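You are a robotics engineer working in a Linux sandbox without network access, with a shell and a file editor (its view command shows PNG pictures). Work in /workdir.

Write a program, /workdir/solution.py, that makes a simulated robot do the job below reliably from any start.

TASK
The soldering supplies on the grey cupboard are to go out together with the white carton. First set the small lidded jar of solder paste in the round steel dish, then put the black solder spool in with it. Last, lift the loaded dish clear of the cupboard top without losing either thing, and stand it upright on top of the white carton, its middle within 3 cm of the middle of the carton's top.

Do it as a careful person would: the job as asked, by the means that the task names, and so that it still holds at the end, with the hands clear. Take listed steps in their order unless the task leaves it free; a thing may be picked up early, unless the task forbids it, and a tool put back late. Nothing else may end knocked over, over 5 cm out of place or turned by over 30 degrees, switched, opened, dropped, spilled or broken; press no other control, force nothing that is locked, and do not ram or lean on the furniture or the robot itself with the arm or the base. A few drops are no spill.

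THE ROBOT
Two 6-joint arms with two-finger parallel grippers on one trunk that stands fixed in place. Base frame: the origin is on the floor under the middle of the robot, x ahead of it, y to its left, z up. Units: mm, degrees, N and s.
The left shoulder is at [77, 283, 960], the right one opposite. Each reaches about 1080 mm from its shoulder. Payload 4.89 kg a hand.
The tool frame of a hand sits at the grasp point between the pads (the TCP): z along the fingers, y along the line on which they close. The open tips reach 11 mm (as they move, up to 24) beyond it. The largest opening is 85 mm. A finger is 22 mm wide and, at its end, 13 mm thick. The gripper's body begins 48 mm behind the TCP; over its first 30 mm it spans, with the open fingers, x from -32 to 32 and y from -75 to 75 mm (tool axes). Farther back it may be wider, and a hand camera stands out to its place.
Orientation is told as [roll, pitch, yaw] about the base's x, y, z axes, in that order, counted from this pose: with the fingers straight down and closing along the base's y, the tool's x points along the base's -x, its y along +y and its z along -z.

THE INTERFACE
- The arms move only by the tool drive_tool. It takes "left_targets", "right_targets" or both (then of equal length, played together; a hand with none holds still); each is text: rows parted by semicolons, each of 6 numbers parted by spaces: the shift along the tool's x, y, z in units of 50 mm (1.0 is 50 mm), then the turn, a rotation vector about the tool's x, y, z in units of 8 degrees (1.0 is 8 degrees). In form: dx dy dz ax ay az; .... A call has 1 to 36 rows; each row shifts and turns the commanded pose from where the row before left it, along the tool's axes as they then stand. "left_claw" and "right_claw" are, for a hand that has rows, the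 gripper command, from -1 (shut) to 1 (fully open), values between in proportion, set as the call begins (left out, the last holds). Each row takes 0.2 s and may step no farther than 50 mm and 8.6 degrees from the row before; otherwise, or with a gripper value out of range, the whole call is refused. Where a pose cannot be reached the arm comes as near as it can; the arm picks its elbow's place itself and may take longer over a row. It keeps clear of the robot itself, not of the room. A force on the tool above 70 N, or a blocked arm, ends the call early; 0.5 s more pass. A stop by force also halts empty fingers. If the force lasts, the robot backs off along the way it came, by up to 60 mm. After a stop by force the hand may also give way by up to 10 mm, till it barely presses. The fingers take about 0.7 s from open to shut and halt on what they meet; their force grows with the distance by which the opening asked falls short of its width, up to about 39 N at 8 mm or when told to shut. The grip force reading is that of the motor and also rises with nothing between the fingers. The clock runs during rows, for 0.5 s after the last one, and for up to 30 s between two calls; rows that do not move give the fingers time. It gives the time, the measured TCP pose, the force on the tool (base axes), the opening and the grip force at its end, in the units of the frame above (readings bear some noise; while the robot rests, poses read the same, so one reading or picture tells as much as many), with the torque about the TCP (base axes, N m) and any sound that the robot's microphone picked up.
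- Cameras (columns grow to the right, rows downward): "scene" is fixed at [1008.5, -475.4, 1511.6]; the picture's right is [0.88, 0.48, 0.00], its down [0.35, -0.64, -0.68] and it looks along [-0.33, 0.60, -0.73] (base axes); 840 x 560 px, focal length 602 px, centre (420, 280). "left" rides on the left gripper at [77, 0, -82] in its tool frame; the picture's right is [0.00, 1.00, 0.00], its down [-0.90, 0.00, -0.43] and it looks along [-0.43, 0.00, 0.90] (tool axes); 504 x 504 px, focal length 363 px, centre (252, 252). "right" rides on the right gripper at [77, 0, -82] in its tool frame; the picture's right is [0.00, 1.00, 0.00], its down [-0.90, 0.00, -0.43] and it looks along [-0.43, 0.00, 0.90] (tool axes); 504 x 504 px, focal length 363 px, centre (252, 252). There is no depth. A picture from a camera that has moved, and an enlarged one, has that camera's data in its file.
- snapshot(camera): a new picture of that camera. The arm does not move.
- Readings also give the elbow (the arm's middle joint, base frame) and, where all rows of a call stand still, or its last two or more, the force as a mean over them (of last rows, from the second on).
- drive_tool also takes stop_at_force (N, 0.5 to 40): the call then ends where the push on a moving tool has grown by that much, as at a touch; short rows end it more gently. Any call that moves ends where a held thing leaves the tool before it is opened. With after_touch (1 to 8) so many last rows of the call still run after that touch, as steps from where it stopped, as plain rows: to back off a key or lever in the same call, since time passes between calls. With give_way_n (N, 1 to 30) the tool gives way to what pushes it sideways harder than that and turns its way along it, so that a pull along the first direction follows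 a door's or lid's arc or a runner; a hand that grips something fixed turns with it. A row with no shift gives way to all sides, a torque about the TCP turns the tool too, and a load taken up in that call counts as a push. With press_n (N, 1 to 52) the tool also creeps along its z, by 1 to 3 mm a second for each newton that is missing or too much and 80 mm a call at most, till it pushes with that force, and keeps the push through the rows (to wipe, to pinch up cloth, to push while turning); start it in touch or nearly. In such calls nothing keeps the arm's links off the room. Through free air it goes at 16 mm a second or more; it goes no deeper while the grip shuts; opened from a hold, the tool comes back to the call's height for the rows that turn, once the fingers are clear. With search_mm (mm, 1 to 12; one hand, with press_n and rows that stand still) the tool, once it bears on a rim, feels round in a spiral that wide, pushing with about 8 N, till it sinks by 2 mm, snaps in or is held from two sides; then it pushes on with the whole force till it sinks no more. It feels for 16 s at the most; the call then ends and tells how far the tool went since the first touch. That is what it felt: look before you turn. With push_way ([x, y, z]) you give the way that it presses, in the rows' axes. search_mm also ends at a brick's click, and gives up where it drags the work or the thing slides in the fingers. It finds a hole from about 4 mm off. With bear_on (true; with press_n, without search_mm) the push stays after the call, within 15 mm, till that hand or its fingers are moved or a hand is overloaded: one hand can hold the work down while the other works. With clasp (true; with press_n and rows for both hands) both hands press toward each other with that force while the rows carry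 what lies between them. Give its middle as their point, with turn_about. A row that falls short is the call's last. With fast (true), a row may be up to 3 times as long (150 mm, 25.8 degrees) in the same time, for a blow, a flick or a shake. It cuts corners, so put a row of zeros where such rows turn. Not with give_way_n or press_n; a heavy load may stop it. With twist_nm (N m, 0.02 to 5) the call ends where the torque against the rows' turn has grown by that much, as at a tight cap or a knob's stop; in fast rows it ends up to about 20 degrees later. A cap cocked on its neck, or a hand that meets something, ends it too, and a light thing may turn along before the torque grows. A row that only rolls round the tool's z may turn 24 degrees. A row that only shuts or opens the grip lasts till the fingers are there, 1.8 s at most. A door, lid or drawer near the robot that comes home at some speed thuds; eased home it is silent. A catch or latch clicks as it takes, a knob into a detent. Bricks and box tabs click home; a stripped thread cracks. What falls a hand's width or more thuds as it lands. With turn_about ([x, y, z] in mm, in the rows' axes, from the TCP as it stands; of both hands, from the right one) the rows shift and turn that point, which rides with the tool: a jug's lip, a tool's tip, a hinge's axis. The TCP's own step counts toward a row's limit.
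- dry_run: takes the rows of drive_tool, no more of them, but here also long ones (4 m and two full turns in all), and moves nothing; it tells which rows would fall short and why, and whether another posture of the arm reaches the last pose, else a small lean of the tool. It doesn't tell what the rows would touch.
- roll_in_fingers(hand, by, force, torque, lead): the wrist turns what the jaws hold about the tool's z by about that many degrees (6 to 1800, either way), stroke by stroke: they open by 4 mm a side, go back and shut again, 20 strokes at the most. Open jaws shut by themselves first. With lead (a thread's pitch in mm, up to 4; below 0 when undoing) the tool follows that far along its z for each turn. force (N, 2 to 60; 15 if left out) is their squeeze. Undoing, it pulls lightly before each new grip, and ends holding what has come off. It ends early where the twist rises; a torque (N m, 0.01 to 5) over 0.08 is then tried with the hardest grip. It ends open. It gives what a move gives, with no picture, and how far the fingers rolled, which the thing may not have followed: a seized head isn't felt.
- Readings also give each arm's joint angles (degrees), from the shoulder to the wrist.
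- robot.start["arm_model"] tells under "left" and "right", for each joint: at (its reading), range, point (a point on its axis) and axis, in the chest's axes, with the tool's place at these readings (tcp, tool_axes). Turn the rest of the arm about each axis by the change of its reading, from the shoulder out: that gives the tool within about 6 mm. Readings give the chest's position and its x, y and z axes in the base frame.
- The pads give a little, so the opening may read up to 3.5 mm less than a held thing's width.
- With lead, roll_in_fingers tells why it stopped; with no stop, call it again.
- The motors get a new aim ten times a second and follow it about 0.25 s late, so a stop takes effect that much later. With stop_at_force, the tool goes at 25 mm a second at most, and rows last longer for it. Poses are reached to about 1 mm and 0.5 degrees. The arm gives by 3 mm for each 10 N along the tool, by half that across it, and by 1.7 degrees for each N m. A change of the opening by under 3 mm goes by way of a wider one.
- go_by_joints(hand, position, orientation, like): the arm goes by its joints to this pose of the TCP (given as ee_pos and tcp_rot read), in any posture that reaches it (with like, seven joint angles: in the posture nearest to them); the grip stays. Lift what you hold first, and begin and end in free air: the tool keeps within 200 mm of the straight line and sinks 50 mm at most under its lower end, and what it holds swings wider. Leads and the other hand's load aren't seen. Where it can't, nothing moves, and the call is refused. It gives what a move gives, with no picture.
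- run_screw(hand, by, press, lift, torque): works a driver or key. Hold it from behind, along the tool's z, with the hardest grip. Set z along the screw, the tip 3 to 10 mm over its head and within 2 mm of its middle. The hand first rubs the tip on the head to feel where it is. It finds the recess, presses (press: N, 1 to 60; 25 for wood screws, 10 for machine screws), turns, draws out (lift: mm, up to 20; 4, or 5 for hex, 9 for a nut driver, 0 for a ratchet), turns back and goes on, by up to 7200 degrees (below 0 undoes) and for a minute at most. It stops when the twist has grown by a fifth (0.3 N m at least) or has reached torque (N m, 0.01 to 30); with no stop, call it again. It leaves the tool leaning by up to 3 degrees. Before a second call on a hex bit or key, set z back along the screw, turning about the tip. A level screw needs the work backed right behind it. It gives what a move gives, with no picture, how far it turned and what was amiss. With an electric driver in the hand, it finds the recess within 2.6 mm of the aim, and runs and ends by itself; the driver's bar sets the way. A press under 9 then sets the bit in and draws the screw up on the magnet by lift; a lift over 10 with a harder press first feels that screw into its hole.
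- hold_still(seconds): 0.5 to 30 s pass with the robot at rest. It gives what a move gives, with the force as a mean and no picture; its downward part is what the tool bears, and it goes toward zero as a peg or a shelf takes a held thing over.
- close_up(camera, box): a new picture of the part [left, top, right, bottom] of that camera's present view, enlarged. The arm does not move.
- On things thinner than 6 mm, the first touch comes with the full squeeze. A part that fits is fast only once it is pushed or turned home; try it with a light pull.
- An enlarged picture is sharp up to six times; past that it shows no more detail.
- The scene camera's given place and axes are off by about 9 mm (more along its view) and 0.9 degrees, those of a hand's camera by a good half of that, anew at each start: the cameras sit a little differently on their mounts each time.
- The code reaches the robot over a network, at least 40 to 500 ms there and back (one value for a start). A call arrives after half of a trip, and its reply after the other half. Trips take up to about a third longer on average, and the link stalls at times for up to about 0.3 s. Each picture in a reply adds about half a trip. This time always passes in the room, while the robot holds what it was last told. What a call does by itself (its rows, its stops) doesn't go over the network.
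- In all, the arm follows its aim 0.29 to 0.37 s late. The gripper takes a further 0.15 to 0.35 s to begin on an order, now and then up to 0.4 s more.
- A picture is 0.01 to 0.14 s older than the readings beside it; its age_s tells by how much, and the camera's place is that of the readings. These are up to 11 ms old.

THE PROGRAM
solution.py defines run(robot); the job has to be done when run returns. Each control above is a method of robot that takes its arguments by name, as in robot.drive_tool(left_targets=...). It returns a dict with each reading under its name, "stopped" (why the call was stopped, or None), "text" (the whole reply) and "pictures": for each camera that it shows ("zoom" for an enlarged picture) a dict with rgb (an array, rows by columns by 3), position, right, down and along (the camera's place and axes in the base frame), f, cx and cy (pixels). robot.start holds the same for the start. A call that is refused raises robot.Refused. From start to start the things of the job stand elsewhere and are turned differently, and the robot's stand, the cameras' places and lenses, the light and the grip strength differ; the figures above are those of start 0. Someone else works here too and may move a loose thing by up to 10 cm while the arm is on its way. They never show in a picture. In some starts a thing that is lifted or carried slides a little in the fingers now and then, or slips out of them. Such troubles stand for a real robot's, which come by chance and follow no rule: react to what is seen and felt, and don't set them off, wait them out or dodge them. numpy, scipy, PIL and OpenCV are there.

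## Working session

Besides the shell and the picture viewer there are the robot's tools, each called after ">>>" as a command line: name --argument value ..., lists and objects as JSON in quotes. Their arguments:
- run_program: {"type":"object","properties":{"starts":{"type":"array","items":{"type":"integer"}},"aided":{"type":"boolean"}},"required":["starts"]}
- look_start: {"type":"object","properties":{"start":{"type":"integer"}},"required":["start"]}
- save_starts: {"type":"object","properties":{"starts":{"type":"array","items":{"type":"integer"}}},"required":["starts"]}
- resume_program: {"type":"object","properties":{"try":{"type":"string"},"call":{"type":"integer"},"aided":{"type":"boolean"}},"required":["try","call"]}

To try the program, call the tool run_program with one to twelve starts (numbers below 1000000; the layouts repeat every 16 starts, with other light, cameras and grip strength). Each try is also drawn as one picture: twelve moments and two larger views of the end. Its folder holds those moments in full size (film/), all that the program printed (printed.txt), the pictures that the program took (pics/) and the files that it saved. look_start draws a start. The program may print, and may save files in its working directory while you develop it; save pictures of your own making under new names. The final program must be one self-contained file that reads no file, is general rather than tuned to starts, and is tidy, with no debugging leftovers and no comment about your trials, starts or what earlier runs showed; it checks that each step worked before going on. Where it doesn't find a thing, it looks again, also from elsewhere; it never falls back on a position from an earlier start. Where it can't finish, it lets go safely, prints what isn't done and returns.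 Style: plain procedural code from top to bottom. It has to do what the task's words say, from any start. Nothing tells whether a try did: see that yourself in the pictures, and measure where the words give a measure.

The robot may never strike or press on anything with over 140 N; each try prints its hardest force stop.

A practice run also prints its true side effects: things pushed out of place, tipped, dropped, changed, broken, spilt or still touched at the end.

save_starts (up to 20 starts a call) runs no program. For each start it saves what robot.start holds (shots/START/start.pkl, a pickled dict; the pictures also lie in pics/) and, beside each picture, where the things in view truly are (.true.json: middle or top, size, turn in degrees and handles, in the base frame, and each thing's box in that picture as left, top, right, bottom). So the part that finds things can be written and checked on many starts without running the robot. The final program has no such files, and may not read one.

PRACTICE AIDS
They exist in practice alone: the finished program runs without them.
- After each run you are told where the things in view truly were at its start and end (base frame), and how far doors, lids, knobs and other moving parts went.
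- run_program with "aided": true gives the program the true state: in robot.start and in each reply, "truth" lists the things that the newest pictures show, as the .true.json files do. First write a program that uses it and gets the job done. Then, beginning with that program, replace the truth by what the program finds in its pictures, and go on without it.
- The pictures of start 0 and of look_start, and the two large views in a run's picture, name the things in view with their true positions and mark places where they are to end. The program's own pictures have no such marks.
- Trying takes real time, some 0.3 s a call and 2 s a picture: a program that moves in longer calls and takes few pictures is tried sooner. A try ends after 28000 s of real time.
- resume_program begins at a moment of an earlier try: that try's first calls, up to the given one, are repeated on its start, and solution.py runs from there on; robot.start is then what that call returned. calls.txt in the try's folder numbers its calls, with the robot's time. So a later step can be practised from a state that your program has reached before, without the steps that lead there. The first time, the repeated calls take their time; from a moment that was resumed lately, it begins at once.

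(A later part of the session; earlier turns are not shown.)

```bash
cd /workdir && cat src/p2_plan.py src/p3_move.py
```

```text
# ---------------------------------------------------------------- clearance

def hand_balls(opening):
    """The gripper, its camera and the wrist as balls (x, y, z, radius) in the tool frame."""
    tip, half = fingertip(opening), opening / 2
    one_side = np.vstack([
        lattice([-11, 11], half + np.array([0, 6.5, 13]), tip - np.array([0, 6, 12, 19, 26, 34, 42]), [0]),
        lattice([-5.5, 0, 5.5], half + np.array([0, 6.5, 13]), [tip], [0]),
        lattice([0], [half, half + 13], tip - np.array([10, 20, 30]), [0]),
        lattice([-14, 14], [half + 18, half + 31], [tip - 42, tip - 58], [1]),
        lattice([-19, 19], [62, 76], [-35, -65, -95], [3]),
        lattice([-32, 32], [12, 38], [-48, -78], [3]),
        lattice([-54], [15], [-70, -107], [3]),
    ])
    middle = [(80, 0, -85, 26), (52, 0, -100, 22), (0, 0, -110, 44), (0, 0, -150, 48), (0, 0, -195, 52), (0, 0, -242, 68)]
    return np.vstack([one_side, one_side * [1, -1, 1, 1], middle])


def arm_balls(hand, poses):
    """The wrist housings and the forearm as balls for each pose, and how much reach and joint range are left."""
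    side = SIDE[hand]
    shoulder = np.array([60.0, 420.0 * side, 960.0])
    fingers = tool_axes(poses)[..., 2]
    wrist = poses[..., :3] - 242 * fingers - shoulder
    swing = np.degrees(np.arctan2(wrist[..., 1], wrist[..., 0])
                       + side * np.arcsin(134 / np.maximum(np.hypot(wrist[..., 0], wrist[..., 1]), 134)))
    ahead, left = heading(swing), heading(swing + 90)
    link = np.cross(fingers, left)
    knuckle = wrist - 100 * link / np.linalg.norm(link, axis=-1, keepdims=True)
    forearm_end = knuckle + 127 * side * left
    out, high = np.sum(forearm_end * ahead, -1), forearm_end[..., 2]
    stretch = np.hypot(out, high)
    rise = np.arctan2(high, out) + np.arccos(np.clip((425 ** 2 + stretch ** 2 - 392 ** 2) / (850 * stretch), -1, 1))
    elbow = 425 * (np.cos(rise)[..., None] * ahead + np.sin(rise)[..., None] * UP)
    centres = [knuckle, forearm_end] + [forearm_end + share * (elbow - forearm_end) for share in (0.2, 0.45, 0.7, 1)]
    centres = shoulder + np.stack(centres, -2)
    radii = np.broadcast_to(np.array([[68], [85], [70], [65], [65], [80]]), centres.shape[:-1] + (1,))
    spare = np.min([(806 - stretch) / 2, stretch - 230, 166 - abs(poses[..., 3] - swing),
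                    100 * (0.75 - abs(np.sum(fingers * left, -1)))], axis=0)
    return np.concatenate([centres, radii], -1), spare


def outline_balls(thing, lift):
    """A thing's lower outline as balls, raised by lift."""
    if thing["kind"] == "jar":
        rings = [(15.5, lift), (RADIUS["jar"], 21 + min(lift, 0))]
    else:
        rings = [(RADIUS[thing["kind"]], lift)]
    balls = [np.c_[radius * heading(np.arange(0, 360, 20.0)) + z * UP, np.zeros(18)] for radius, z in rings]
    if thing["kind"] == "spool":
        balls.append(np.c_[turned(wire_end(5) + min(lift, 0) * UP, thing["turn"]), np.full(5, 2.0)])
    return np.vstack(balls) + np.r_[thing["base"], 0]


def obstacles(corner, things):
    """The furniture and these things as upright prisms: x, y, turn, half length, half width, rounding, top, margin."""
    prisms = [(corner[0] + (x0 + x1) / 2, corner[1] + (y0 + y1) / 2, 0, (x1 - x0) / 2, (y1 - y0) / 2, 0, top, 3)
              for x0, x1, y0, y1, top in FURNITURE]
    dish = None
    for thing in things:
        kind, (x, y, z) = thing["kind"], thing["base"]
        if kind == "dish":
            dish = thing["base"]
        elif kind == "carton":
            prisms.append((x, y, thing["turn"], *CARTON_HALF, 0, z + HEIGHT[kind], 3))
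        else:
            prisms.append((x, y, 0, 0, 0, RADIUS[kind], z + HEIGHT[kind], 1.5))
        if kind == "spool":
            prisms += [(px, py, 0, 0, 0, 3, pz + 2, 0.5) for px, py, pz in thing["base"] + turned(wire_end(4), thing["turn"])]
    return np.array(prisms, float), dish


def beyond(sideways, above):
    """Signed distance from a prism, given the distances from its side and its top."""
    return np.where((sideways > 0) & (above > 0), np.hypot(sideways, above), np.maximum(sideways, above))


def slack_of(balls, middle, room):
    """For each set of balls, the room left to each obstacle. The dish is hollow for sets whose middle lies over it."""
    prisms, dish = room
    slack = []
    for x, y, turn, length, width, rounding, top, margin in prisms:
        cos, sin = heading(turn)[:2]
        dx, dy = balls[..., 0] - x, balls[..., 1] - y
        sideways = beyond(abs(dx * cos + dy * sin) - length, abs(dy * cos - dx * sin) - width) - rounding
        slack.append((beyond(sideways, balls[..., 2] - top) - balls[..., 3]).min(-1) - margin)
    if dish is not None:
        out = np.hypot(balls[..., 0] - dish[0], balls[..., 1] - dish[1])
        above = balls[..., 2] - dish[2] - HEIGHT["dish"]
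        wall = DISH_INSIDE + np.minimum(above, 0) * np.tan(np.radians(DISH_FLARE))
        inside = np.linalg.norm((middle - dish)[..., :2], axis=-1)[..., None] < 35
        sideways = np.where(inside, wall - out, out - RADIUS["dish"] - 1.5)
        slack.append((beyond(sideways, above) - balls[..., 3]).min(-1))
    return np.stack(slack, -1)


def hand_slack(hand, poses, balls, room):
    """For each pose, the room that the hand's balls and the arm have to each obstacle, and the arm's spare reach."""
    arm, spare = arm_balls(hand, poses)
    centres = poses[:, None, :3] + balls[:, :3] @ tool_axes(poses).transpose(0, 2, 1)
    placed = np.concatenate([centres, np.broadcast_to(balls[:, 3:], centres.shape[:2] + (1,))], -1)
    return np.c_[slack_of(np.concatenate([placed, arm], 1), poses[:, :3], room), spare]


def risk(slack):
    """A cost that grows as things come close, and is infinite where they meet."""
    near = slack.clip(0, None)
    return np.where(slack.min(-1) < 0, np.inf, (np.exp(-near / 4) + np.exp(-near)).sum(-1))


def between(start, end, step):
    """The poses that lead from start to end in steps of at most so many mm and a fifth as many degrees."""
    count = int(max(np.linalg.norm((end - start)[:3]), 5 * abs(end - start)[3:].sum()) / step) + 1
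    return np.linspace(start, end, count + 1)[1:]


def find_route(hand, start, goal, balls, room):
    """The waypoints of a short clear way, through places higher up and drawn back if need be; None if there is none."""
    ends = np.array([start, goal])
    at_ends = hand_slack(hand, ends, balls, room)

    def clear(poses):
        # It may be as tight as at an end only near that end.
        apart = np.linalg.norm(poses[:, None, :3] - ends[:, :3], axis=-1)
        needed = np.minimum((at_ends + apart[..., None] / 12).min(1), 4) - 0.5
        return (hand_slack(hand, poses, balls, room) >= needed).all(1)

    if clear(between(start, goal, 10)).all():
        return [goal]
    detours = lattice([0, -40, -130], [0, -90, 90], [0, 30, 100])
    nodes = np.array([np.r_[place[:3] + detour, angles[3:]] for detour in detours for place in ends for angles in ends])
    nodes = np.vstack([ends, nodes[clear(nodes)]])
    lengths = 40 + np.linalg.norm((nodes[:, None] - nodes) * [1, 1, 1, 2, 2, 2], axis=-1)
    checked = set()
    for _ in range(250):
        onward = dijkstra(lengths, indices=1, return_predecessors=True)[1]
        if onward[0] < 0:
            break
        path = [0]
        while path[-1] != 1:
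            path.append(onward[path[-1]])
        for a, b in set(zip(path, path[1:])) - checked:
            checked.add((a, b))
            if not clear(between(nodes[a], nodes[b], 12)).all():
                lengths[a, b] = lengths[b, a] = np.inf
        if np.isfinite(lengths[path[:-1], path[1:]]).all():
            return list(nodes[path[1:]])
    return None


# ---------------------------------------------------------------- choosing grips and places

def grips_for(kind):
    """The ways to hold a thing. 'held' leads from the TCP to the thing's base when the hand's yaw is 0."""
    width = GRIPPED_WIDTH[kind]
    tip = fingertip(width)
    holds = []
    for pitch in range(-50, 41, 10):
        if kind == "dish":
            # One finger is inside and one outside, and both lean with the wall, so that the dish stays level.
            for side in (1, -1):
                axes = tool_axes(np.array([0, 0, 0, 0, -side * DISH_FLARE, pitch]))
                holds.append((-side * DISH_FLARE, pitch, axes @ [0, 0, tip - 11] - [0, side * 46.2, 24], 0))
        else:
            # Off the middle of the pads, the thing can stand nearer to the dish's wall.
            axes = tool_axes(np.array([0, 0, 0, 0, 0, pitch]))
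            level, above_base = HEIGHT[kind] - 4, {"jar": 10.0, "spool": 7.5}[kind]
            lowest = tip * axes[2, 2] - 11 * abs(axes[2, 0])
            for shift in (-5.5, 0, 5.5):
                depth = (level - above_base + lowest - axes[2, 0] * shift) / axes[2, 2]
                holds.append((0, pitch, axes @ [shift, 0, depth] - level * UP, abs(shift) / 15))
    return [{"hand": hand, "lean": lean, "pitch": pitch, "held": held, "opening": width + play,
             "cost": cost + (abs(pitch + 5) / 25) ** 2 + 1.5 * (play < 10)}
            for hand in SIDE for lean, pitch, held, cost in holds for play in (13, 7)]


def holding_poses(grip, bases, yaws):
    """The hand's poses when the thing in this grip stands at these bases."""
    ones = np.ones(len(yaws))
    return np.c_[bases - turned(grip["held"], yaws), yaws, grip["lean"] * ones, grip["pitch"] * ones]


def pose_costs(hand, poses, balls, room):
    """The risk of each pose. The arm must also be able to rise from it."""
    costs = np.full(len(poses), np.inf)
    within = arm_balls(hand, poses + [0, 0, 60, 0, 0, 0])[1] >= 0
    if within.any():
        costs[within] = risk(hand_slack(hand, poses[within], balls, room)) + (poses[within, 3] / 110) ** 2
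    return costs


def tried_before(job, thing, hand, poses):
    """A cost for poses like those with which the thing was already approached where it still stands."""
    return sum(3 * ((abs(poses[:, 3] - pose[3]) < 35) & (poses[:, 5] == pose[5]))
               for base, used, pose in job["tried"] if used == hand and np.linalg.norm(base - thing["base"]) < 8)


def carried_with(job, kind):
    """The kinds of the things that go along when this one is lifted."""
    return [kind] + [other for other in ("jar", "spool") if kind == "dish" and in_dish(job, other)]


def in_dish(job, kind):
    offset = job["things"][kind]["base"] - job["things"]["dish"]["base"]
    return np.hypot(offset[0], offset[1]) < 32 and -2 < offset[2] < 12


def dish_spots(job, kind):
    """Spots (x, y, z, hand's yaw, cost) at the dish's side, where the fingers fit in along its wall.

    The jar had best stand at the near side, which leaves the far side to the spool and the left rim to the fingers.
    """
    yaw, side, out = lattice(YAWS, [-1, 1], {"jar": [23, 24.5], "spool": [15, 16.5, 18]}[kind]).T
    bases = job["things"]["dish"]["base"] + DISH_FLOOR * UP + (side * out)[:, None] * heading(yaw)
    cost = 3 * (1 + side * heading(yaw + 10)[:, 0]) + (24.5 - out) / 2 if kind == "jar" else 0 * yaw
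    return np.c_[bases, yaw, cost]


def table_spots(job, kind):
    """Spots on the cupboard top that have room around them and are near the dish."""
    base = job["things"][kind]["base"]
    places = np.vstack([job["bare"], base]) if abs(base[2] - TOP) < 2 else job["bare"]
    space = slack_of(np.c_[places + 10 * UP, np.zeros(len(places))][:, None], places, room_without(job, kind))
    way = np.linalg.norm(places - base, axis=1) + 2 * np.linalg.norm(places - job["things"]["dish"]["base"], axis=1)
    cost = (way - way.min()) / 150 + np.exp(3 - space[:, 1:].min(1) / 25)
    best = np.argsort(cost)[:8]
    index, yaw = lattice(best, YAWS).T
    return np.c_[places[index.astype(int)], yaw, cost[index.astype(int)]]


def carton_spots(job, kind):
    top = job["things"]["carton"]["base"] + HEIGHT["carton"] * UP
    return np.c_[np.tile(top, (len(YAWS), 1)), YAWS, 0 * YAWS]


def entry_over(job, kind, bases):
    """From where a thing is lowered to these bases. The spool comes down along the dish's wall, wide of the jar's lid."""
    out = (bases - job["things"]["dish"]["base"]) * [1, 1, 0]
    outward = (22 / np.linalg.norm(out, axis=-1, keepdims=True).clip(1, 22) - 1) * out
    return bases + (12 if kind == "dish" else 42) * UP + (kind == "spool") * outward


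def plan_move(job, kind, spots_for, grip=None):
    """The best way to take a thing to one of its spots: its cost, the grip with the yaw to take it at, and the spot.

    Given a grip, the thing is already held in it. The cost is infinite if there is no clear way.
    """
    thing, spots = job["things"][kind], spots_for(job, kind)
    here, there = room_without(job, *[kind] * (kind == "dish")), room_without(job, *carried_with(job, kind))
    turns = np.arange(0, 360, 5.0) if kind == "spool" else np.zeros(1)
    outlines = np.array([outline_balls({"kind": kind, "base": np.zeros(3), "turn": turn}, 6) for turn in turns])
    fits = risk(slack_of(outlines + np.c_[spots[:, :3], 0 * spots[:, 3]][:, None, None], spots[:, None, :3], there))
    if kind == "spool" and spots_for is table_spots:
        # Set aside, the spool should lie as it will in the dish: its wire end in the gap beside the jar.
        away = job["things"]["dish"]["base"] - job["things"]["jar"]["base"]
        fits = fits + abs(wrapped(turns - np.degrees(np.arctan2(away[1], away[0])) + 150)).clip(50, None) / 12 - 50 / 12
    usable = np.isfinite(fits).any(1)
    spots, fits = spots[usable], fits[usable]
    best = (np.inf, None, None)
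    caught = kind == "spool" and not grip and slack_of(outline_balls(thing, 6), thing["base"], obstacles(job["corner"], [])).min() < -3
    if caught or not len(spots):
        return best
    for option in [grip] if grip else grips_for(kind):
        hand, shut = option["hand"], GRIPPED_WIDTH[kind]
        if grip:
            yaws, taking = np.array([grip["yaw"]]), np.zeros(1)
        else:
            balls = np.vstack([hand_balls(option["opening"]), hand_balls(shut + 5)])
            yaws, poses = YAWS, holding_poses(option, thing["base"], YAWS)
            taking = pose_costs(hand, poses, balls, here) + tried_before(job, thing, hand, poses)
        if taking.min() + option["cost"] >= best[0]:
            continue
        putting = np.maximum(*(pose_costs(hand, holding_poses(option, bases, spots[:, 3]), hand_balls(shut + 2), there)
                               for bases in (spots[:, :3], entry_over(job, kind, spots[:, :3]))))
        swing = spots[:, 3] - yaws[:, None]
        ends_turned = np.rint((thing["turn"] + swing) / 5).astype(int) % len(turns)
        costs = (option["cost"] + (hand != job["busy"]) + taking[:, None] + putting + spots[:, 4]
                 + fits[np.arange(len(spots)), ends_turned] + abs(swing) / 200)
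        if spots_for is table_spots:
            costs[(np.linalg.norm(spots[:, :3] - thing["base"], axis=1) < 25) & (abs(wrapped(swing)) < 25)] = np.inf
        if costs.min() < best[0]:
            take, put = np.unravel_index(costs.argmin(), costs.shape)
            best = (costs.min(), dict(option, yaw=yaws[take]), spots[put])
    return best


def plan_drag(job, kind):
    """How to draw a thing out of a tight place with a fingertip on its top: the cost, the hand, its first pose and the way."""
    thing, room = job["things"][kind], room_without(job, kind)
    ways = 45 * heading(np.arange(90, 291, 10.0))
    path = np.linspace(0, 1, 5)[:, None] * ways[:, None]
    slack = slack_of(outline_balls(thing, 6) + np.pad(path, ((0, 0), (0, 0), (0, 1)))[:, :, None], thing["base"] + path, room)
    free = (slack >= np.minimum(slack[:, :1], 0) - 1).all((1, 2)) & (thing["base"][0] + ways[:, 0] > job["corner"][0] + 35)
    to_bare = np.linalg.norm(thing["base"] + ways[:, None] - job["bare"], axis=-1).min(1, initial=60)
    way_costs = np.where(free, np.exp(-slack[:, -1, 1:] / 40).sum(1) + (to_bare / 18) ** 2, np.inf)
    poses = lattice([0], [0], [0], np.arange(-45, 91, 15), [0, -25, 25, 40], [-30, -40, -50])
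    lowest = [11, 0, fingertip(4)] + np.sign(poses[:, 4:5]) * [0, -15, 0]
    poses[:, :3] = thing["base"] + HEIGHT[kind] * UP - 3 * heading(poses[:, 3]) - np.einsum("nij,nj->ni", tool_axes(poses), lowest)
    best = (np.inf, None, None, None)
    for hand in SIDE:
        own = abs(poses[:, 4]) / 12 + (hand != job["busy"]) + tried_before(job, thing, hand, poses)
        for index in np.argsort(own + pose_costs(hand, poses, hand_balls(4), room))[:20]:
            passed = poses[index] + np.pad(path[:, ::2], ((0, 0), (0, 0), (0, 3)))
            costs = own[index] + way_costs + pose_costs(hand, passed.reshape(-1, 6), hand_balls(4), room).reshape(-1, 3).sum(1)
            if costs.min() < best[0]:
                best = (costs.min(), hand, poses[index], ways[costs.argmin()])
    return best


# ---------------------------------------------------------------- moving

def measured_pose(job, hand):
    readings = job["readings"]
    turn = Rotation.from_euler("xyz", readings[hand + "_tcp_rot"], degrees=True)
    return np.r_[readings[hand + "_ee_pos"], turn.as_euler("ZXY", degrees=True)]


def opening_of(job, hand):
    return job["readings"][hand + "_opening"]


def drive(job, hand, poses, **options):
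    """Take the hand through these poses, one to a row. Tells whether it was stopped or fell short on the way."""
    for first in range(0, len(poses), 36):
        chain = np.vstack([job["aim"][hand], poses[first:first + 36]])
        axes = tool_axes(chain)
        shifts = np.einsum("nji,nj->ni", axes[:-1], np.diff(chain[:, :3], axis=0)) / 50
        turns = Rotation.from_matrix(axes[:-1].transpose(0, 2, 1) @ axes[1:]).as_rotvec(degrees=True) / 8
        rows = "; ".join(" ".join(f"{value:.5f}" for value in row) for row in np.c_[shifts, turns])
        job["readings"] = job["robot"].drive_tool(**{hand + "_targets": rows}, **options)
        job["aim"][hand] = chain[-1]
        miss = measured_pose(job, hand) - chain[-1]
        if job["readings"]["stopped"] or "out of reach" in job["readings"]["text"] or np.linalg.norm(miss[:3]) > 10:
            job["aim"][hand] = chain[-1] + np.r_[miss[:3], wrapped(miss[3:])]
            return True
    return False


def move(job, hand, goal, step, **options):
    return drive(job, hand, between(job["aim"][hand], goal, step), **options)


def set_opening(job, hand, opening):
    drive(job, hand, job["aim"][hand][None], **{hand + "_claw": 2 * opening / WIDE_OPEN - 1})


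def raised(pose, by):
    """The pose moved up, along its lean."""
    way = UP + np.tan(np.radians(pose[4])) * heading(pose[3] - 90)
    return np.r_[pose[:3] + by * way, pose[3:]]


def settle(job, hand, pose):
    """Move the last bit to the pose, counting from where the hand truly is."""
    for _ in range(3):
        job["aim"][hand] = np.r_[measured_pose(job, hand)[:3], job["aim"][hand][3:]]
        if np.linalg.norm((pose - job["aim"][hand])[:3]) < 0.6:
            break
        move(job, hand, pose, 8)


def travel(job, hand, goal, balls, room, step):
    """Go to the goal by a clear route. Tells whether the hand got there."""
    route = find_route(hand, job["aim"][hand], goal, balls, room)
    if route is None:
        return False
    for waypoint in route:
        if abs(waypoint - job["aim"][hand]).max() > 0.1 and move(job, hand, waypoint, step):
            return False
    return True


def room_without(job, *kinds):
    return obstacles(job["corner"], [thing for kind, thing in job["things"].items() if kind not in kinds])


def park(job, hand):
    """Draw the hand back to the robot, out of the way of the other one."""
    goal = np.array([340.0, 250.0 * SIDE[hand], 1080.0, 0, 0, 0])
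    return travel(job, hand, goal, hand_balls(opening_of(job, hand)), room_without(job), 36)


def bring(job, hand, goal, opening):
    """Park the other hand, and take this one, empty, to the goal with this opening."""
    other = "left" if hand == "right" else "right"
    if opening < opening_of(job, hand) - 1.5:
        set_opening(job, hand, opening)
    if not (park(job, other) and travel(job, hand, goal, hand_balls(opening_of(job, hand)), room_without(job), 36)):
        return False
    if opening > opening_of(job, hand) + 1.5:
        set_opening(job, hand, opening)
    return True
```

```bash
cd /workdir && cat src/p4_look.py src/p5_act.py
```

```text
# ---------------------------------------------------------------- looking

def look(job, hand):
    picture = job["robot"].snapshot(camera=hand)["pictures"][hand]
    return make_view(picture, job["camera"][hand], opening_of(job, hand))


def look_closer(job, hand, view, point, half_width):
    """An enlarged view of what lies around a point of the hand's present view."""
    size = len(view["light"])
    half = min(max(view["f"] * half_width / np.linalg.norm(point - view["origin"]), size / 12), size / 2)
    middle = project(view, point).clip(half, size - half)
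    box = [int(value) for value in np.r_[middle - half, middle + half]]
    picture = job["robot"].close_up(camera=hand, box=box)["pictures"]["zoom"]
    return make_view(picture, job["camera"][hand], opening_of(job, hand))


def calibrate(job, hand):
    """Find how the hand's camera sits on its mount, from two pictures of the fingers that agree."""
    pose = job["aim"][hand]
    place = (job["robot"].start["pictures"][hand]["position"] - pose[:3]) @ tool_axes(pose)
    mounts = []
    for opening in (44, 64, 54, 34, 72):
        set_opening(job, hand, opening)
        mount, share = camera_mount(job["robot"].snapshot(camera=hand)["pictures"][hand], place, opening_of(job, hand))
        if share < 0.7:
            continue
        for earlier in mounts:
            if abs(mount - earlier)[:3].max() < 2 and abs(mount - earlier)[3:].max() < 0.8:
                job["camera"][hand] = {"place": place, "mount": (mount + earlier) / 2}
                return True
        mounts.append(mount)
    return False


def locate_cupboard(job):
    """Find the cupboard in the hands' first pictures; if it is not plain there, turn the hands and look again."""
    start = job["robot"].start
    views = [make_view(start["pictures"][hand], job["camera"][hand], start[hand + "_opening"]) for hand in SIDE]
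    for pitch in (-12, -24, None):
        rough = find_corner(views, np.array([600.0, 420.0, 0.0]), (330, 200), 5)[0]
        job["corner"], match = find_corner(views, rough, (8, 8), 1)
        if match > 0.075:
            return True
        if pitch is not None:
            for hand in SIDE:
                move(job, hand, np.r_[job["aim"][hand][:5], pitch], 36)
            views = [look(job, hand) for hand in SIDE]
    return False


def go_and_look(job, point, distance, yaw):
    """Bring a hand's camera to see the point from about this far and with about this yaw. Gives the hand and its view."""
    angles = lattice(yaw + np.arange(-60, 61, 15), [0], np.arange(0, -41, -5))
    poses = np.c_[np.zeros((len(angles), 3)), angles]
    poses[:, :3] = point - tool_axes(poses) @ (job["camera"][job["busy"]]["place"] + distance * np.array([-0.39, 0, 0.92]))
    options = []
    for hand in SIDE:
        cost = (risk(hand_slack(hand, poses, hand_balls(WIDE_OPEN), room_without(job)) - 4)
                + abs(angles[:, 0] - yaw) / 20 + abs(angles[:, 2]) / 8 + 2 * (hand != job["busy"]))
        options += [(cost[i], hand, i) for i in np.argsort(cost)[:3] if np.isfinite(cost[i])]
    for _, hand, i in sorted(options):
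        if bring(job, hand, poses[i], WIDE_OPEN):
            job["busy"] = hand
            drive(job, hand, poses[i][None])
            return hand, look(job, hand)
    return None, None


def could_stand(base, known):
    """Whether something at this base would rest on the cupboard, the dish's rim or the carton, as far as these are known."""
    if base[2] == TOP + HEIGHT["dish"]:
        return "dish" in known and np.linalg.norm(base - known["dish"]["base"]) < 75
    if "carton" not in known:
        return True
    offset = turned(base - known["carton"]["base"], -known["carton"]["turn"])
    return (abs(offset[:2]) < CARTON_HALF + 8).all() == (base[2] > TOP)


def identify(job, hand, view, kind, known):
    """Find a thing in the hand's present view and measure it in an enlarged one. Gives None if it is not plain."""
    if kind == "carton":
        return find_carton(view, job["corner"])
    base, match = None, {"jar": 0.55, "spool": 0.55, "dish": 0.4}[kind]
    for level in (TOP, TOP + HEIGHT["dish"], TOP + HEIGHT["carton"]):
        place, score = spot_round(view, job["corner"], kind, level)
        if score > match and could_stand(place, known):
            base, match = place, score
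    if base is None:
        return None
    if kind != "dish" and "dish" in known and np.linalg.norm(base - known["dish"]["base"]) < 34:
        sight = base + HEIGHT[kind] * UP - view["origin"]
        base = base + sight * DISH_FLOOR / sight[2]
    closer = look_closer(job, hand, view, base + HEIGHT[kind] * UP, {"jar": 30, "spool": 48, "dish": 64}[kind])
    base, share = measure_round(closer, kind, base, 8 if kind == "dish" else 2.5)
    if share < (0.48 if kind == "dish" else 0.6):
        return None
    thing = {"kind": kind, "base": base, "turn": 0.0}
    if kind == "spool":
        evidence = wire_evidence(closer, base)
        thing["turn"] = float(evidence.argmax())
        rival = evidence[abs(wrapped(np.arange(360) - thing["turn"])) > 15].max()
        thing["sure"] = evidence.max() > max(0.04, 1.6 * rival)
    return thing


def survey(job):
    """Look over the cupboard from one vantage after another until all four things are found. Gives the missing ones."""
    corner, found = job["corner"], {}
    vantages = list(VANTAGES)
    if "dish" in job["things"] and job["things"]["dish"]["base"][2] > TOP + 30:
        vantages.insert(0, (*(job["things"]["dish"]["base"] - corner)[:2], 0))
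    job["bare"] = np.zeros((0, 3))
    for x, y, yaw in vantages:
        hand, view = go_and_look(job, corner + [x, y, TOP + 20], 340, yaw)
        if view is None:
            continue
        if not job["things"] and not found:
            job["corner"] = find_corner([view], corner, (8, 8), 1)[0]
        job["bare"] = np.vstack([job["bare"], bare_places(view, job["corner"])])
        for kind in ("carton", "dish", "jar", "spool"):
            thing = None if kind in found else identify(job, hand, view, kind, found)
            if thing:
                found[kind] = thing
        if len(found) == len(HEIGHT):
            break
    job["things"] = found
    for yaw in (35, -35, 80):
        if "spool" in found and not found["spool"]["sure"] and not ("dish" in found and in_dish(job, "spool")):
            hand, view = go_and_look(job, found["spool"]["base"] + 20 * UP, 240, yaw)
            found["spool"] = (view and identify(job, hand, view, "spool", found)) or found["spool"]
    return [kind for kind in HEIGHT if kind not in found]


# ---------------------------------------------------------------- handling the things

def holds(job, hand, kind):
    return -4.3 < opening_of(job, hand) - GRIPPED_WIDTH[kind] < 3.5


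def still_there(job, hand, kind):
    """Measure a thing afresh from where the hand is. Gives how far it is from where it was, or None if it is gone."""
    thing, view = job["things"][kind], look(job, hand)
    if kind != "dish":
        view = look_closer(job, hand, view, thing["base"] + HEIGHT[kind] * UP, 30)
    base, share = measure_round(view, kind, thing["base"], 4)
    shift = base - thing["base"]
    if share < (0.3 if kind == "dish" else 0.6) or np.linalg.norm(shift) > 4.5:
        return None
    thing["base"] = base
    return shift


def take_hold(job, kind, grip):
    """Close the fingers on the thing, after a last look from just above it. Tells whether it is held."""
    hand, thing = grip["hand"], job["things"][kind]
    pose = holding_poses(grip, thing["base"], np.array([grip["yaw"]]))[0]
    job["tried"].append((thing["base"], hand, pose))
    if not bring(job, hand, raised(pose, 42), grip["opening"]):
        return False
    job["busy"] = hand
    shift = still_there(job, hand, kind)
    if shift is None:
        return False
    pose[:3] += shift
    settle(job, hand, raised(pose, 36))
    if not move(job, hand, pose, 5, stop_at_force=4):
        settle(job, hand, pose)
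        set_opening(job, hand, 0)
        if holds(job, hand, kind):
            return True
        set_opening(job, hand, grip["opening"])
    move(job, hand, raised(job["aim"][hand], 50), 12)
    return False


def measure_held(job, kind, grip):
    """See where the jar or the spool sits in the fingers, as it may have slid; the grip is updated."""
    hand = grip["hand"]
    view = look(job, hand)
    yaw = job["aim"][hand][3]
    expected = view["tcp"] + turned(grip["held"], yaw)
    fits = [measure_round(view, kind, expected - sunk * UP, 4, 0.05) for sunk in (0, 5, 10)]
    base, share = max(fits, key=lambda fit: fit[1])
    if share > 0.5:
        grip["held"] = turned(base - view["tcp"], -yaw)


def target_moved(job, grip, kind):
    """Look at the dish or the carton that a held thing is to go to: False if in place, True if found elsewhere, else None."""
    hand, before = grip["hand"], job["things"][kind]
    if kind == "dish" and still_there(job, hand, kind) is not None:
        return False
    for attempt in range(3):
        if attempt:
            higher = job["aim"][hand] + [-25, 0, 55, 0, 0, 0]
            if arm_balls(hand, higher)[1] < 0 or move(job, hand, higher, 15):
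                break
        view = look(job, hand)
        blank_round(view, job["holding"][1], view["tcp"] + turned(grip["held"], job["aim"][hand][3]))
        if kind == "carton" and tape_in_place(view, before):
            return False
        thing = identify(job, hand, view, kind, {})
        if thing:
            job["things"][kind] = thing
            moved = np.linalg.norm(thing["base"] - before["base"]) > 8
            if moved and kind == "dish":
                for other in ("jar", "spool"):
                    if np.linalg.norm(job["things"][other]["base"] - before["base"]) < 32:
                        job["things"][other]["base"] += thing["base"] - before["base"]
                        job["things"][other] = identify(job, hand, look(job, hand), other, job["things"]) or job["things"][other]
            return bool(moved)
    return None


def set_down(job, kind, grip, base, yaw):
    """Lower the held thing until it touches, and let go if that is where it should. Tells whether it was let go."""
    hand = grip["hand"]
    pose, entry = holding_poses(grip, np.array([base, entry_over(job, kind, base)]), np.full(2, yaw))
    settle(job, hand, entry)
    if not move(job, hand, pose + [0, 0, 6, 0, 0, 0], 5, stop_at_force=3):
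        settle(job, hand, pose + [0, 0, 6, 0, 0, 0])
        move(job, hand, pose - [0, 0, 9, 0, 0, 0], 1.5, stop_at_force=3)
    if holds(job, hand, kind) and measured_pose(job, hand)[2] > pose[2] + 8:
        return False
    let_go(job, hand, kind)
    return True


def let_go(job, hand, kind):
    """Open the fingers just enough and draw them up and out."""
    set_opening(job, hand, GRIPPED_WIDTH[kind] + (11 if kind == "dish" else 5.5))
    move(job, hand, raised(job["aim"][hand], 48), 10)
    job["holding"] = None


def carry(job, kind, spots_for, grip, spot):
    """Take a thing to its spot. If anything is amiss it is left standing, for the next survey to sort out."""
    if not take_hold(job, kind, grip):
        return
    hand, thing = grip["hand"], job["things"][kind]
    job["holding"] = (hand, kind)
    along = carried_with(job, kind)
    target = {dish_spots: "dish", carton_spots: "carton"}.get(spots_for)
    home = np.r_[thing["base"], grip["yaw"], 0]
    for attempt in range(5):
        # The thing travels low, just over the rim of the dish or the top of the carton.
        entry = entry_over(job, kind, spot[:3])
        entry[2] = max(entry[2], home[2] + 42)
        now = job["aim"][hand]
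        rise = entry[2] - now[2] - grip["held"][2]
        if rise > 5 and move(job, hand, now + [0, 0, rise, 0, 0, 0], 12):
            break
        outline = outline_balls({"kind": kind, "base": grip["held"], "turn": thing["turn"] - grip["yaw"]}, -3)
        outline[:, :3] = outline[:, :3] @ tool_axes(np.r_[0, 0, 0, 0, now[4:]])
        balls = np.vstack([hand_balls(GRIPPED_WIDTH[kind]), outline])
        over = holding_poses(grip, entry, spot[3:4])[0]
        arrived = holds(job, hand, kind) and travel(job, hand, over, balls, room_without(job, *along), 16)
        if not holds(job, hand, kind):
            break
        new_spot = None
        if arrived:
            if kind != "dish":
                measure_held(job, kind, grip)
            before = job["things"][target]["base"] if target else 0
            moved = target_moved(job, grip, target) if target else False
            if moved is False:
                base = spot[:3] + (job["things"][target]["base"] - before if target else 0)
                if set_down(job, kind, grip, base, spot[3]):
                    thing["base"] = base
                    return
            elif moved and attempt < 3:
                new_spot = plan_move(job, kind, spots_for, grip)[2]
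        spot, target = (home, None) if new_spot is None else (new_spot, target)
    put_away(job)


def put_away(job):
    """Whatever a hand may still hold is lowered until it touches, and let go."""
    if job["holding"]:
        hand, kind = job["holding"]
        if opening_of(job, hand) > 1:
            pose = job["aim"][hand]
            move(job, hand, np.r_[pose[:2], TOP + 15, pose[3:]], 3, stop_at_force=3)
        let_go(job, hand, kind)


def drag(job, kind, hand, pose, way):
    """Rest a fingertip on top of the thing and draw it along the way."""
    job["tried"].append((job["things"][kind]["base"], hand, pose))
    if not bring(job, hand, raised(pose, 25), 4):
        return
    job["busy"] = hand
    shift = still_there(job, hand, kind)
    if shift is None:
        return
    pose = pose + np.r_[shift, 0, 0, 0]
    settle(job, hand, raised(pose, 9))
    if move(job, hand, raised(pose, -7), 1.5, stop_at_force=3):
        goal = job["aim"][hand] + np.r_[way, 0, 0, 0]
        move(job, hand, goal, 4, press_n=4, push_way=list(-UP @ tool_axes(goal)))
        job["aim"][hand][:3] = measured_pose(job, hand)[:3]
    move(job, hand, raised(job["aim"][hand], 40), 10)


# ---------------------------------------------------------------- the job

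def next_step(job):
    """Which thing has to go where next, or None when all is done."""
    things = job["things"]
    jar_out = np.linalg.norm((things["jar"]["base"] - things["dish"]["base"])[:2])
    if not in_dish(job, "jar") or (jar_out < 19.5 and not in_dish(job, "spool")):
        return "jar", dish_spots
    if not in_dish(job, "spool"):
        return "spool", dish_spots
    if np.linalg.norm(things["dish"]["base"] - things["carton"]["base"] - HEIGHT["carton"] * UP) > 18:
        return "dish", carton_spots
    return None


def choose_plan(job, kind, spots_for):
    """Carry the thing straight to its place if that is easy; else set it aside or draw it out first."""
    cost, grip, spot = plan_move(job, kind, spots_for)
    plans = [(cost, carry, spots_for, grip, spot)]
    if kind != "dish" and cost > 10 + 3 * job["detours"]:
        job["detours"] += 1
        cost, grip, spot = plan_move(job, kind, table_spots)
        plans.append((cost + 3, carry, table_spots, grip, spot))
        cost, hand, pose, way = plan_drag(job, kind)
        plans.append((cost + 12, drag, hand, pose, way))
    best = min(plans, key=lambda plan: plan[0])
    return best[1:] if np.isfinite(best[0]) else None


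def work(job):
    """Survey, do the next step, and survey again to check it, until all is done. Gives what is left undone, if anything."""
    if not all(calibrate(job, hand) for hand in SIDE):
        return "nothing is done: a hand's camera could not be calibrated"
    if not locate_cupboard(job):
        return "nothing is done: the cupboard was not found"
    for attempts_left in range(11, -1, -1):
        missing = survey(job)
        if missing:
            return "the job is not finished: could not find the " + " or the ".join(missing)
        step = next_step(job)
        if step is None:
            return None
        kind, spots_for = step
        undone = "the dish is not on the carton" + ("" if kind == "dish" else f", and the {kind} is not in its place in the dish")
        if not attempts_left:
            return undone + ": it failed too often"
        plan = choose_plan(job, kind, spots_for)
        if plan is None:
            return undone + f": there is no clear way to move the {kind}"
        plan[0](job, kind, *plan[1:])


def run(robot):
    job = {"robot": robot, "readings": robot.start, "camera": {}, "corner": None, "things": {}, "busy": "left", "holding": None,
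           "detours": 0, "tried": []}
    job["aim"] = {hand: measured_pose(job, hand) for hand in SIDE}
    try:
        undone = work(job)
    except robot.Refused as refusal:
        undone = f"the job is not finished: the robot refused a call ({refusal})"
        put_away(job)
    if job["corner"] is not None:
        for hand in SIDE:
            park(job, hand)
    print(undone or "The jar and the spool are in the dish, and the dish stands on the middle of the carton.")
```

```bash
cd /workdir && timeout 550 python3 dev/t6.py 2>&1 | tail -60; cat dev/trace.py
```

```text
0 True jar>dish l p-10 y0>-10 o13 r24 c3.4 3s R1/1 0s | spool>dish l p0 y-20>10 o13 r18 c5.0 3s R1/1 0s | dish>cart l p-10 y10>10 o13 l-8 c3.3 1s R1/1 0s
1 True jar>dish l p-10 y0>-10 o13 r24 c3.4 2s R1/1 0s | spool>dish l p-10 y60>0 o13 r16 c5.6 4s R1/1 0s | dish>cart l p-20 y0>0 o13 l-8 c3.0 1s R1/1 0s
2 True jar>dish l p-10 y0>-10 o13 r24 c3.4 3s R1/1 0s | spool>dish l p-10 y-120>-40 o13 r18 c7.3 4s R1/1 0s | dish>cart l p-10 y-30>0 o13 l-8 c2.9 1s R1/1 0s
3 True jar>dish l p-10 y0>-10 o13 r24 c3.4 3s R1/1 0s | drag l [ 15.   0. -40.] [-28.9 -34.5] cinf/inf/2.0 R1 4s | spool>dish l p-20 y50>-10 o13 r17 c7.9 2s R1/1 0s | dish>cart l p-10 y0>0 o13 l-8 c1.8 2s R1/1 0s
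4 True jar>dish l p-10 y0>-10 o13 r24 c3.4 3s R1/1 0s | spool>dish l p-10 y-120>-30 o13 r16 c7.5 4s R1/1 0s | dish>cart l p0 y-20>30 o13 l-8 c3.5 1s R1/1 0s
5 True jar>dish l p-10 y0>-10 o13 r24 c3.4 4s R1/1 0s | spool>dish l p0 y140>-10 o13 r17 c7.2 4s R1/1 0s | dish>cart l p-10 y0>0 o13 l-8 c1.8 2s R1/1 0s
6 True jar>dish l p-10 y-10>-10 o13 r24 c4.1 2s R1/1 0s | spool>dish l p-20 y0>0 o13 r18 c5.3 4s R1/1 0s | dish>cart l p-20 y0>0 o13 l-8 c2.9 1s R1/1 0s
7 True jar>dish l p-10 y0>-10 o13 r24 c3.4 3s R1/1 0s | spool>dish l p0 y0>10 o13 r18 c4.8 4s R1/1 0s | dish>cart l p-20 y10>10 o7 l-8 c4.0 2s R1/1 0s
8 True jar>dish l p-10 y0>-10 o13 r24 c3.4 3s R1/1 0s | spool>tabl l p-20 y-10>-60 o13 r115 cinf/9.2/2.2 6s R1/1 0s | spool>dish l p0 y50>10 o13 r18 c5.2 3s R1/1 0s | dish>cart l p-10 y10>10 o13 l-8 c3.3 1s R1/1 0s
9 True jar>dish l p-10 y0>-10 o13 r24 c3.6 3s R1/1 0s | spool>tabl l p40 y-90>-70 o13 r153 cinf/8.4/11.6 7s R1/1 0s | spool>dish l p-10 y-10>-30 o13 r16 c5.6 4s R1/1 0s | dish>cart l p-10 y-20>0 o13 l-8 c3.3 1s R1/1 0s
10 True jar>dish l p-10 y0>-10 o13 r24 c3.6 3s R1/1 0s | spool>tabl l p-20 y30>80 o13 r156 cinf/6.3/1.1 6s R1/1 0s | spool>dish l p-10 y-10>-30 o13 r16 c5.9 3s R1/1 0s | dish>cart l p-10 y-30>0 o7 l-8 c3.9 2s R1/1 0s
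11 True jar>dish l p-10 y0>-10 o13 r24 c3.4 7s R1/1 0s | drag l [  0.   0. -40.] [-42.3 -15.4] cinf/inf/2.9 R2 2s | spool>dish l p-10 y-20>-30 o13 r18 c6.5 4s R1/1 0s | dish>cart l p0 y-30>-30 o7 l-8 c4.0 2s R1/1 0s
12 True jar>dish l p-10 y0>-10 o13 r24 c3.5 3s R1/1 0s | spool>dish r p-20 y50>0 o13 r18 c7.2 3s R1/1 0s | dish>cart r p-10 y0>0 o13 l-8 c2.3 2s R1/1 0s
13 True jar>dish l p-20 y-10>-10 o13 r24 c3.9 2s R1/1 0s | drag l [-15.   0. -40.] [-39.   22.5] cinf/inf/2.2 R1 2s | spool>tabl l p-20 y-60>70 o13 r155 cinf/9.4/1.2 8s R1/1 0s | spool>dish l p-20 y-20>-30 o13 r18 c6.9 3s R1/1 0s | dish>cart l p-30 y-30>-20 o7 l-8 c5.6 1s R1/1 0s
14 True jar>dish l p-10 y0>-10 o13 r24 c3.4 3s R1/1 0s | spool>tabl l p-30 y30>0 o13 r115 cinf/7.6/12.2 6s R1/1 0s | spool>dish l p-10 y-30>10 o13 r18 c5.1 3s R1/1 0s | dish>cart l p-10 y10>10 o13 l-8 c3.5 1s R1/1 0s
15 True jar>dish l p-10 y0>-10 o13 r24 c3.4 4s R1/1 0s | spool>dish l p0 y-70>10 o13 r18 c5.5 4s R1/1 0s | dish>cart l p-10 y10>10 o13 l-8 c3.3 2s R1/1 0s


# ======== development tracing ========
import time as _time, pickle as _pickle, types as _types
_out = open('trace.txt', 'w'); _J = {}; _PICS = []
def _f(x):
    if isinstance(x, np.ndarray): return '[' + ' '.join('%.1f' % v for v in x.ravel()[:6]) + ']'
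    if isinstance(x, (float, np.floating)): return '%.2f' % x
    if isinstance(x, dict):
        if 'light' in x or 'robot' in x: return '.'
        return '{' + ' '.join('%s' % _f(v) for k, v in x.items()) + '}'
    if isinstance(x, (tuple, list)): return '(' + ' '.join(_f(v) for v in x) + ')'
    if callable(x): return x.__name__
    return str(x)
def _say(*a):
    print('%5.1f' % _J['job']['readings']['time'] if 'job' in _J else '', *a, file=_out, flush=True)
def _trace(name, nargs=9, skip=0):
    f = globals()[name]
    def g(*a, **k):
        if a and isinstance(a[0], dict) and 'robot' in a[0]: _J['job'] = a[0]
        t = _time.process_time(); r = f(*a, **k); t = _time.process_time() - t
        _say(name, ' '.join(_f(x) for x in a[skip:nargs] if _f(x) != '.'), '->', _f(r), '(%.0fs)' % t if t > 2 else '')
        return r
    g.__name__ = name; globals()[name] = g
for _n, _k, _s in [('calibrate', 2, 0), ('find_corner', 0, 0), ('survey', 0, 0), ('identify', 4, 3), ('spot_round', 4, 2), ('measure_round', 3, 0), ('plan_move', 3, 0), ('plan_drag', 2, 0),
               ('take_hold', 2, 0), ('still_there', 3, 2), ('target_moved', 3, 2), ('set_down', 4, 2), ('put_away', 0, 0), ('drag', 2, 0), ('settle', 0, 0), ('find_carton', 0, 0), ('go_and_look', 4, 0)]:
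    _trace(_n, _k, _s)
_fr = find_route
def find_route(hand, start, goal, balls, room):
    r = _fr(hand, start, goal, balls, room)
    if r is None or len(r) > 1: _say('route', hand, _f(start), _f(r), _f(goal) if r is None else '')
    return r
_run = run
def run(robot):
    def drive_tool(**k):
        r = robot.drive_tool(**k); h = 'left' if 'left_targets' in k else 'right'
        if 'out of reach' in r['text']: _say('   SHORT', h, r['text'].split('out of reach')[1][:140])
        if r['stopped'] or h + '_claw' in k or 'stop_at_force' in k or 'press_n' in k:
            _say('   drive', h, r[h + '_ee_pos'], r[h + '_tcp_rot'], 'F', r[h + '_ft_force'], 'open', r[h + '_opening'], (r['stopped'] or '')[:90])
        return r
    def pic(name):
        def g(**k):
            r = getattr(robot, name)(**k)
            if 'job' in _J: _PICS.append(dict(r, call=name, args=k, opening=opening_of(_J['job'], k['camera']), time=_J['job']['readings']['time'], pose=measured_pose(_J['job'], k['camera'])))
            if name == 'snapshot' and 'truth' in r:
                _say('   TRUTH', *[(t['name'].split()[-1], t['centre'], t['yaw'], t['tilt']) for t in r['truth'] if t['name'] in ('solder paste jar', 'steel dish', 'solder spool', 'sealed carton of phone screens')])
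            return r
        return g
    try:
        _run(_types.SimpleNamespace(start=robot.start, Refused=robot.Refused, drive_tool=drive_tool, snapshot=pic('snapshot'), close_up=pic('close_up')))
    finally:
        _pickle.dump(dict(log=_PICS, mount=_J['job']['camera'], corner=_J['job']['corner']), open('log.pkl', 'wb'))
```

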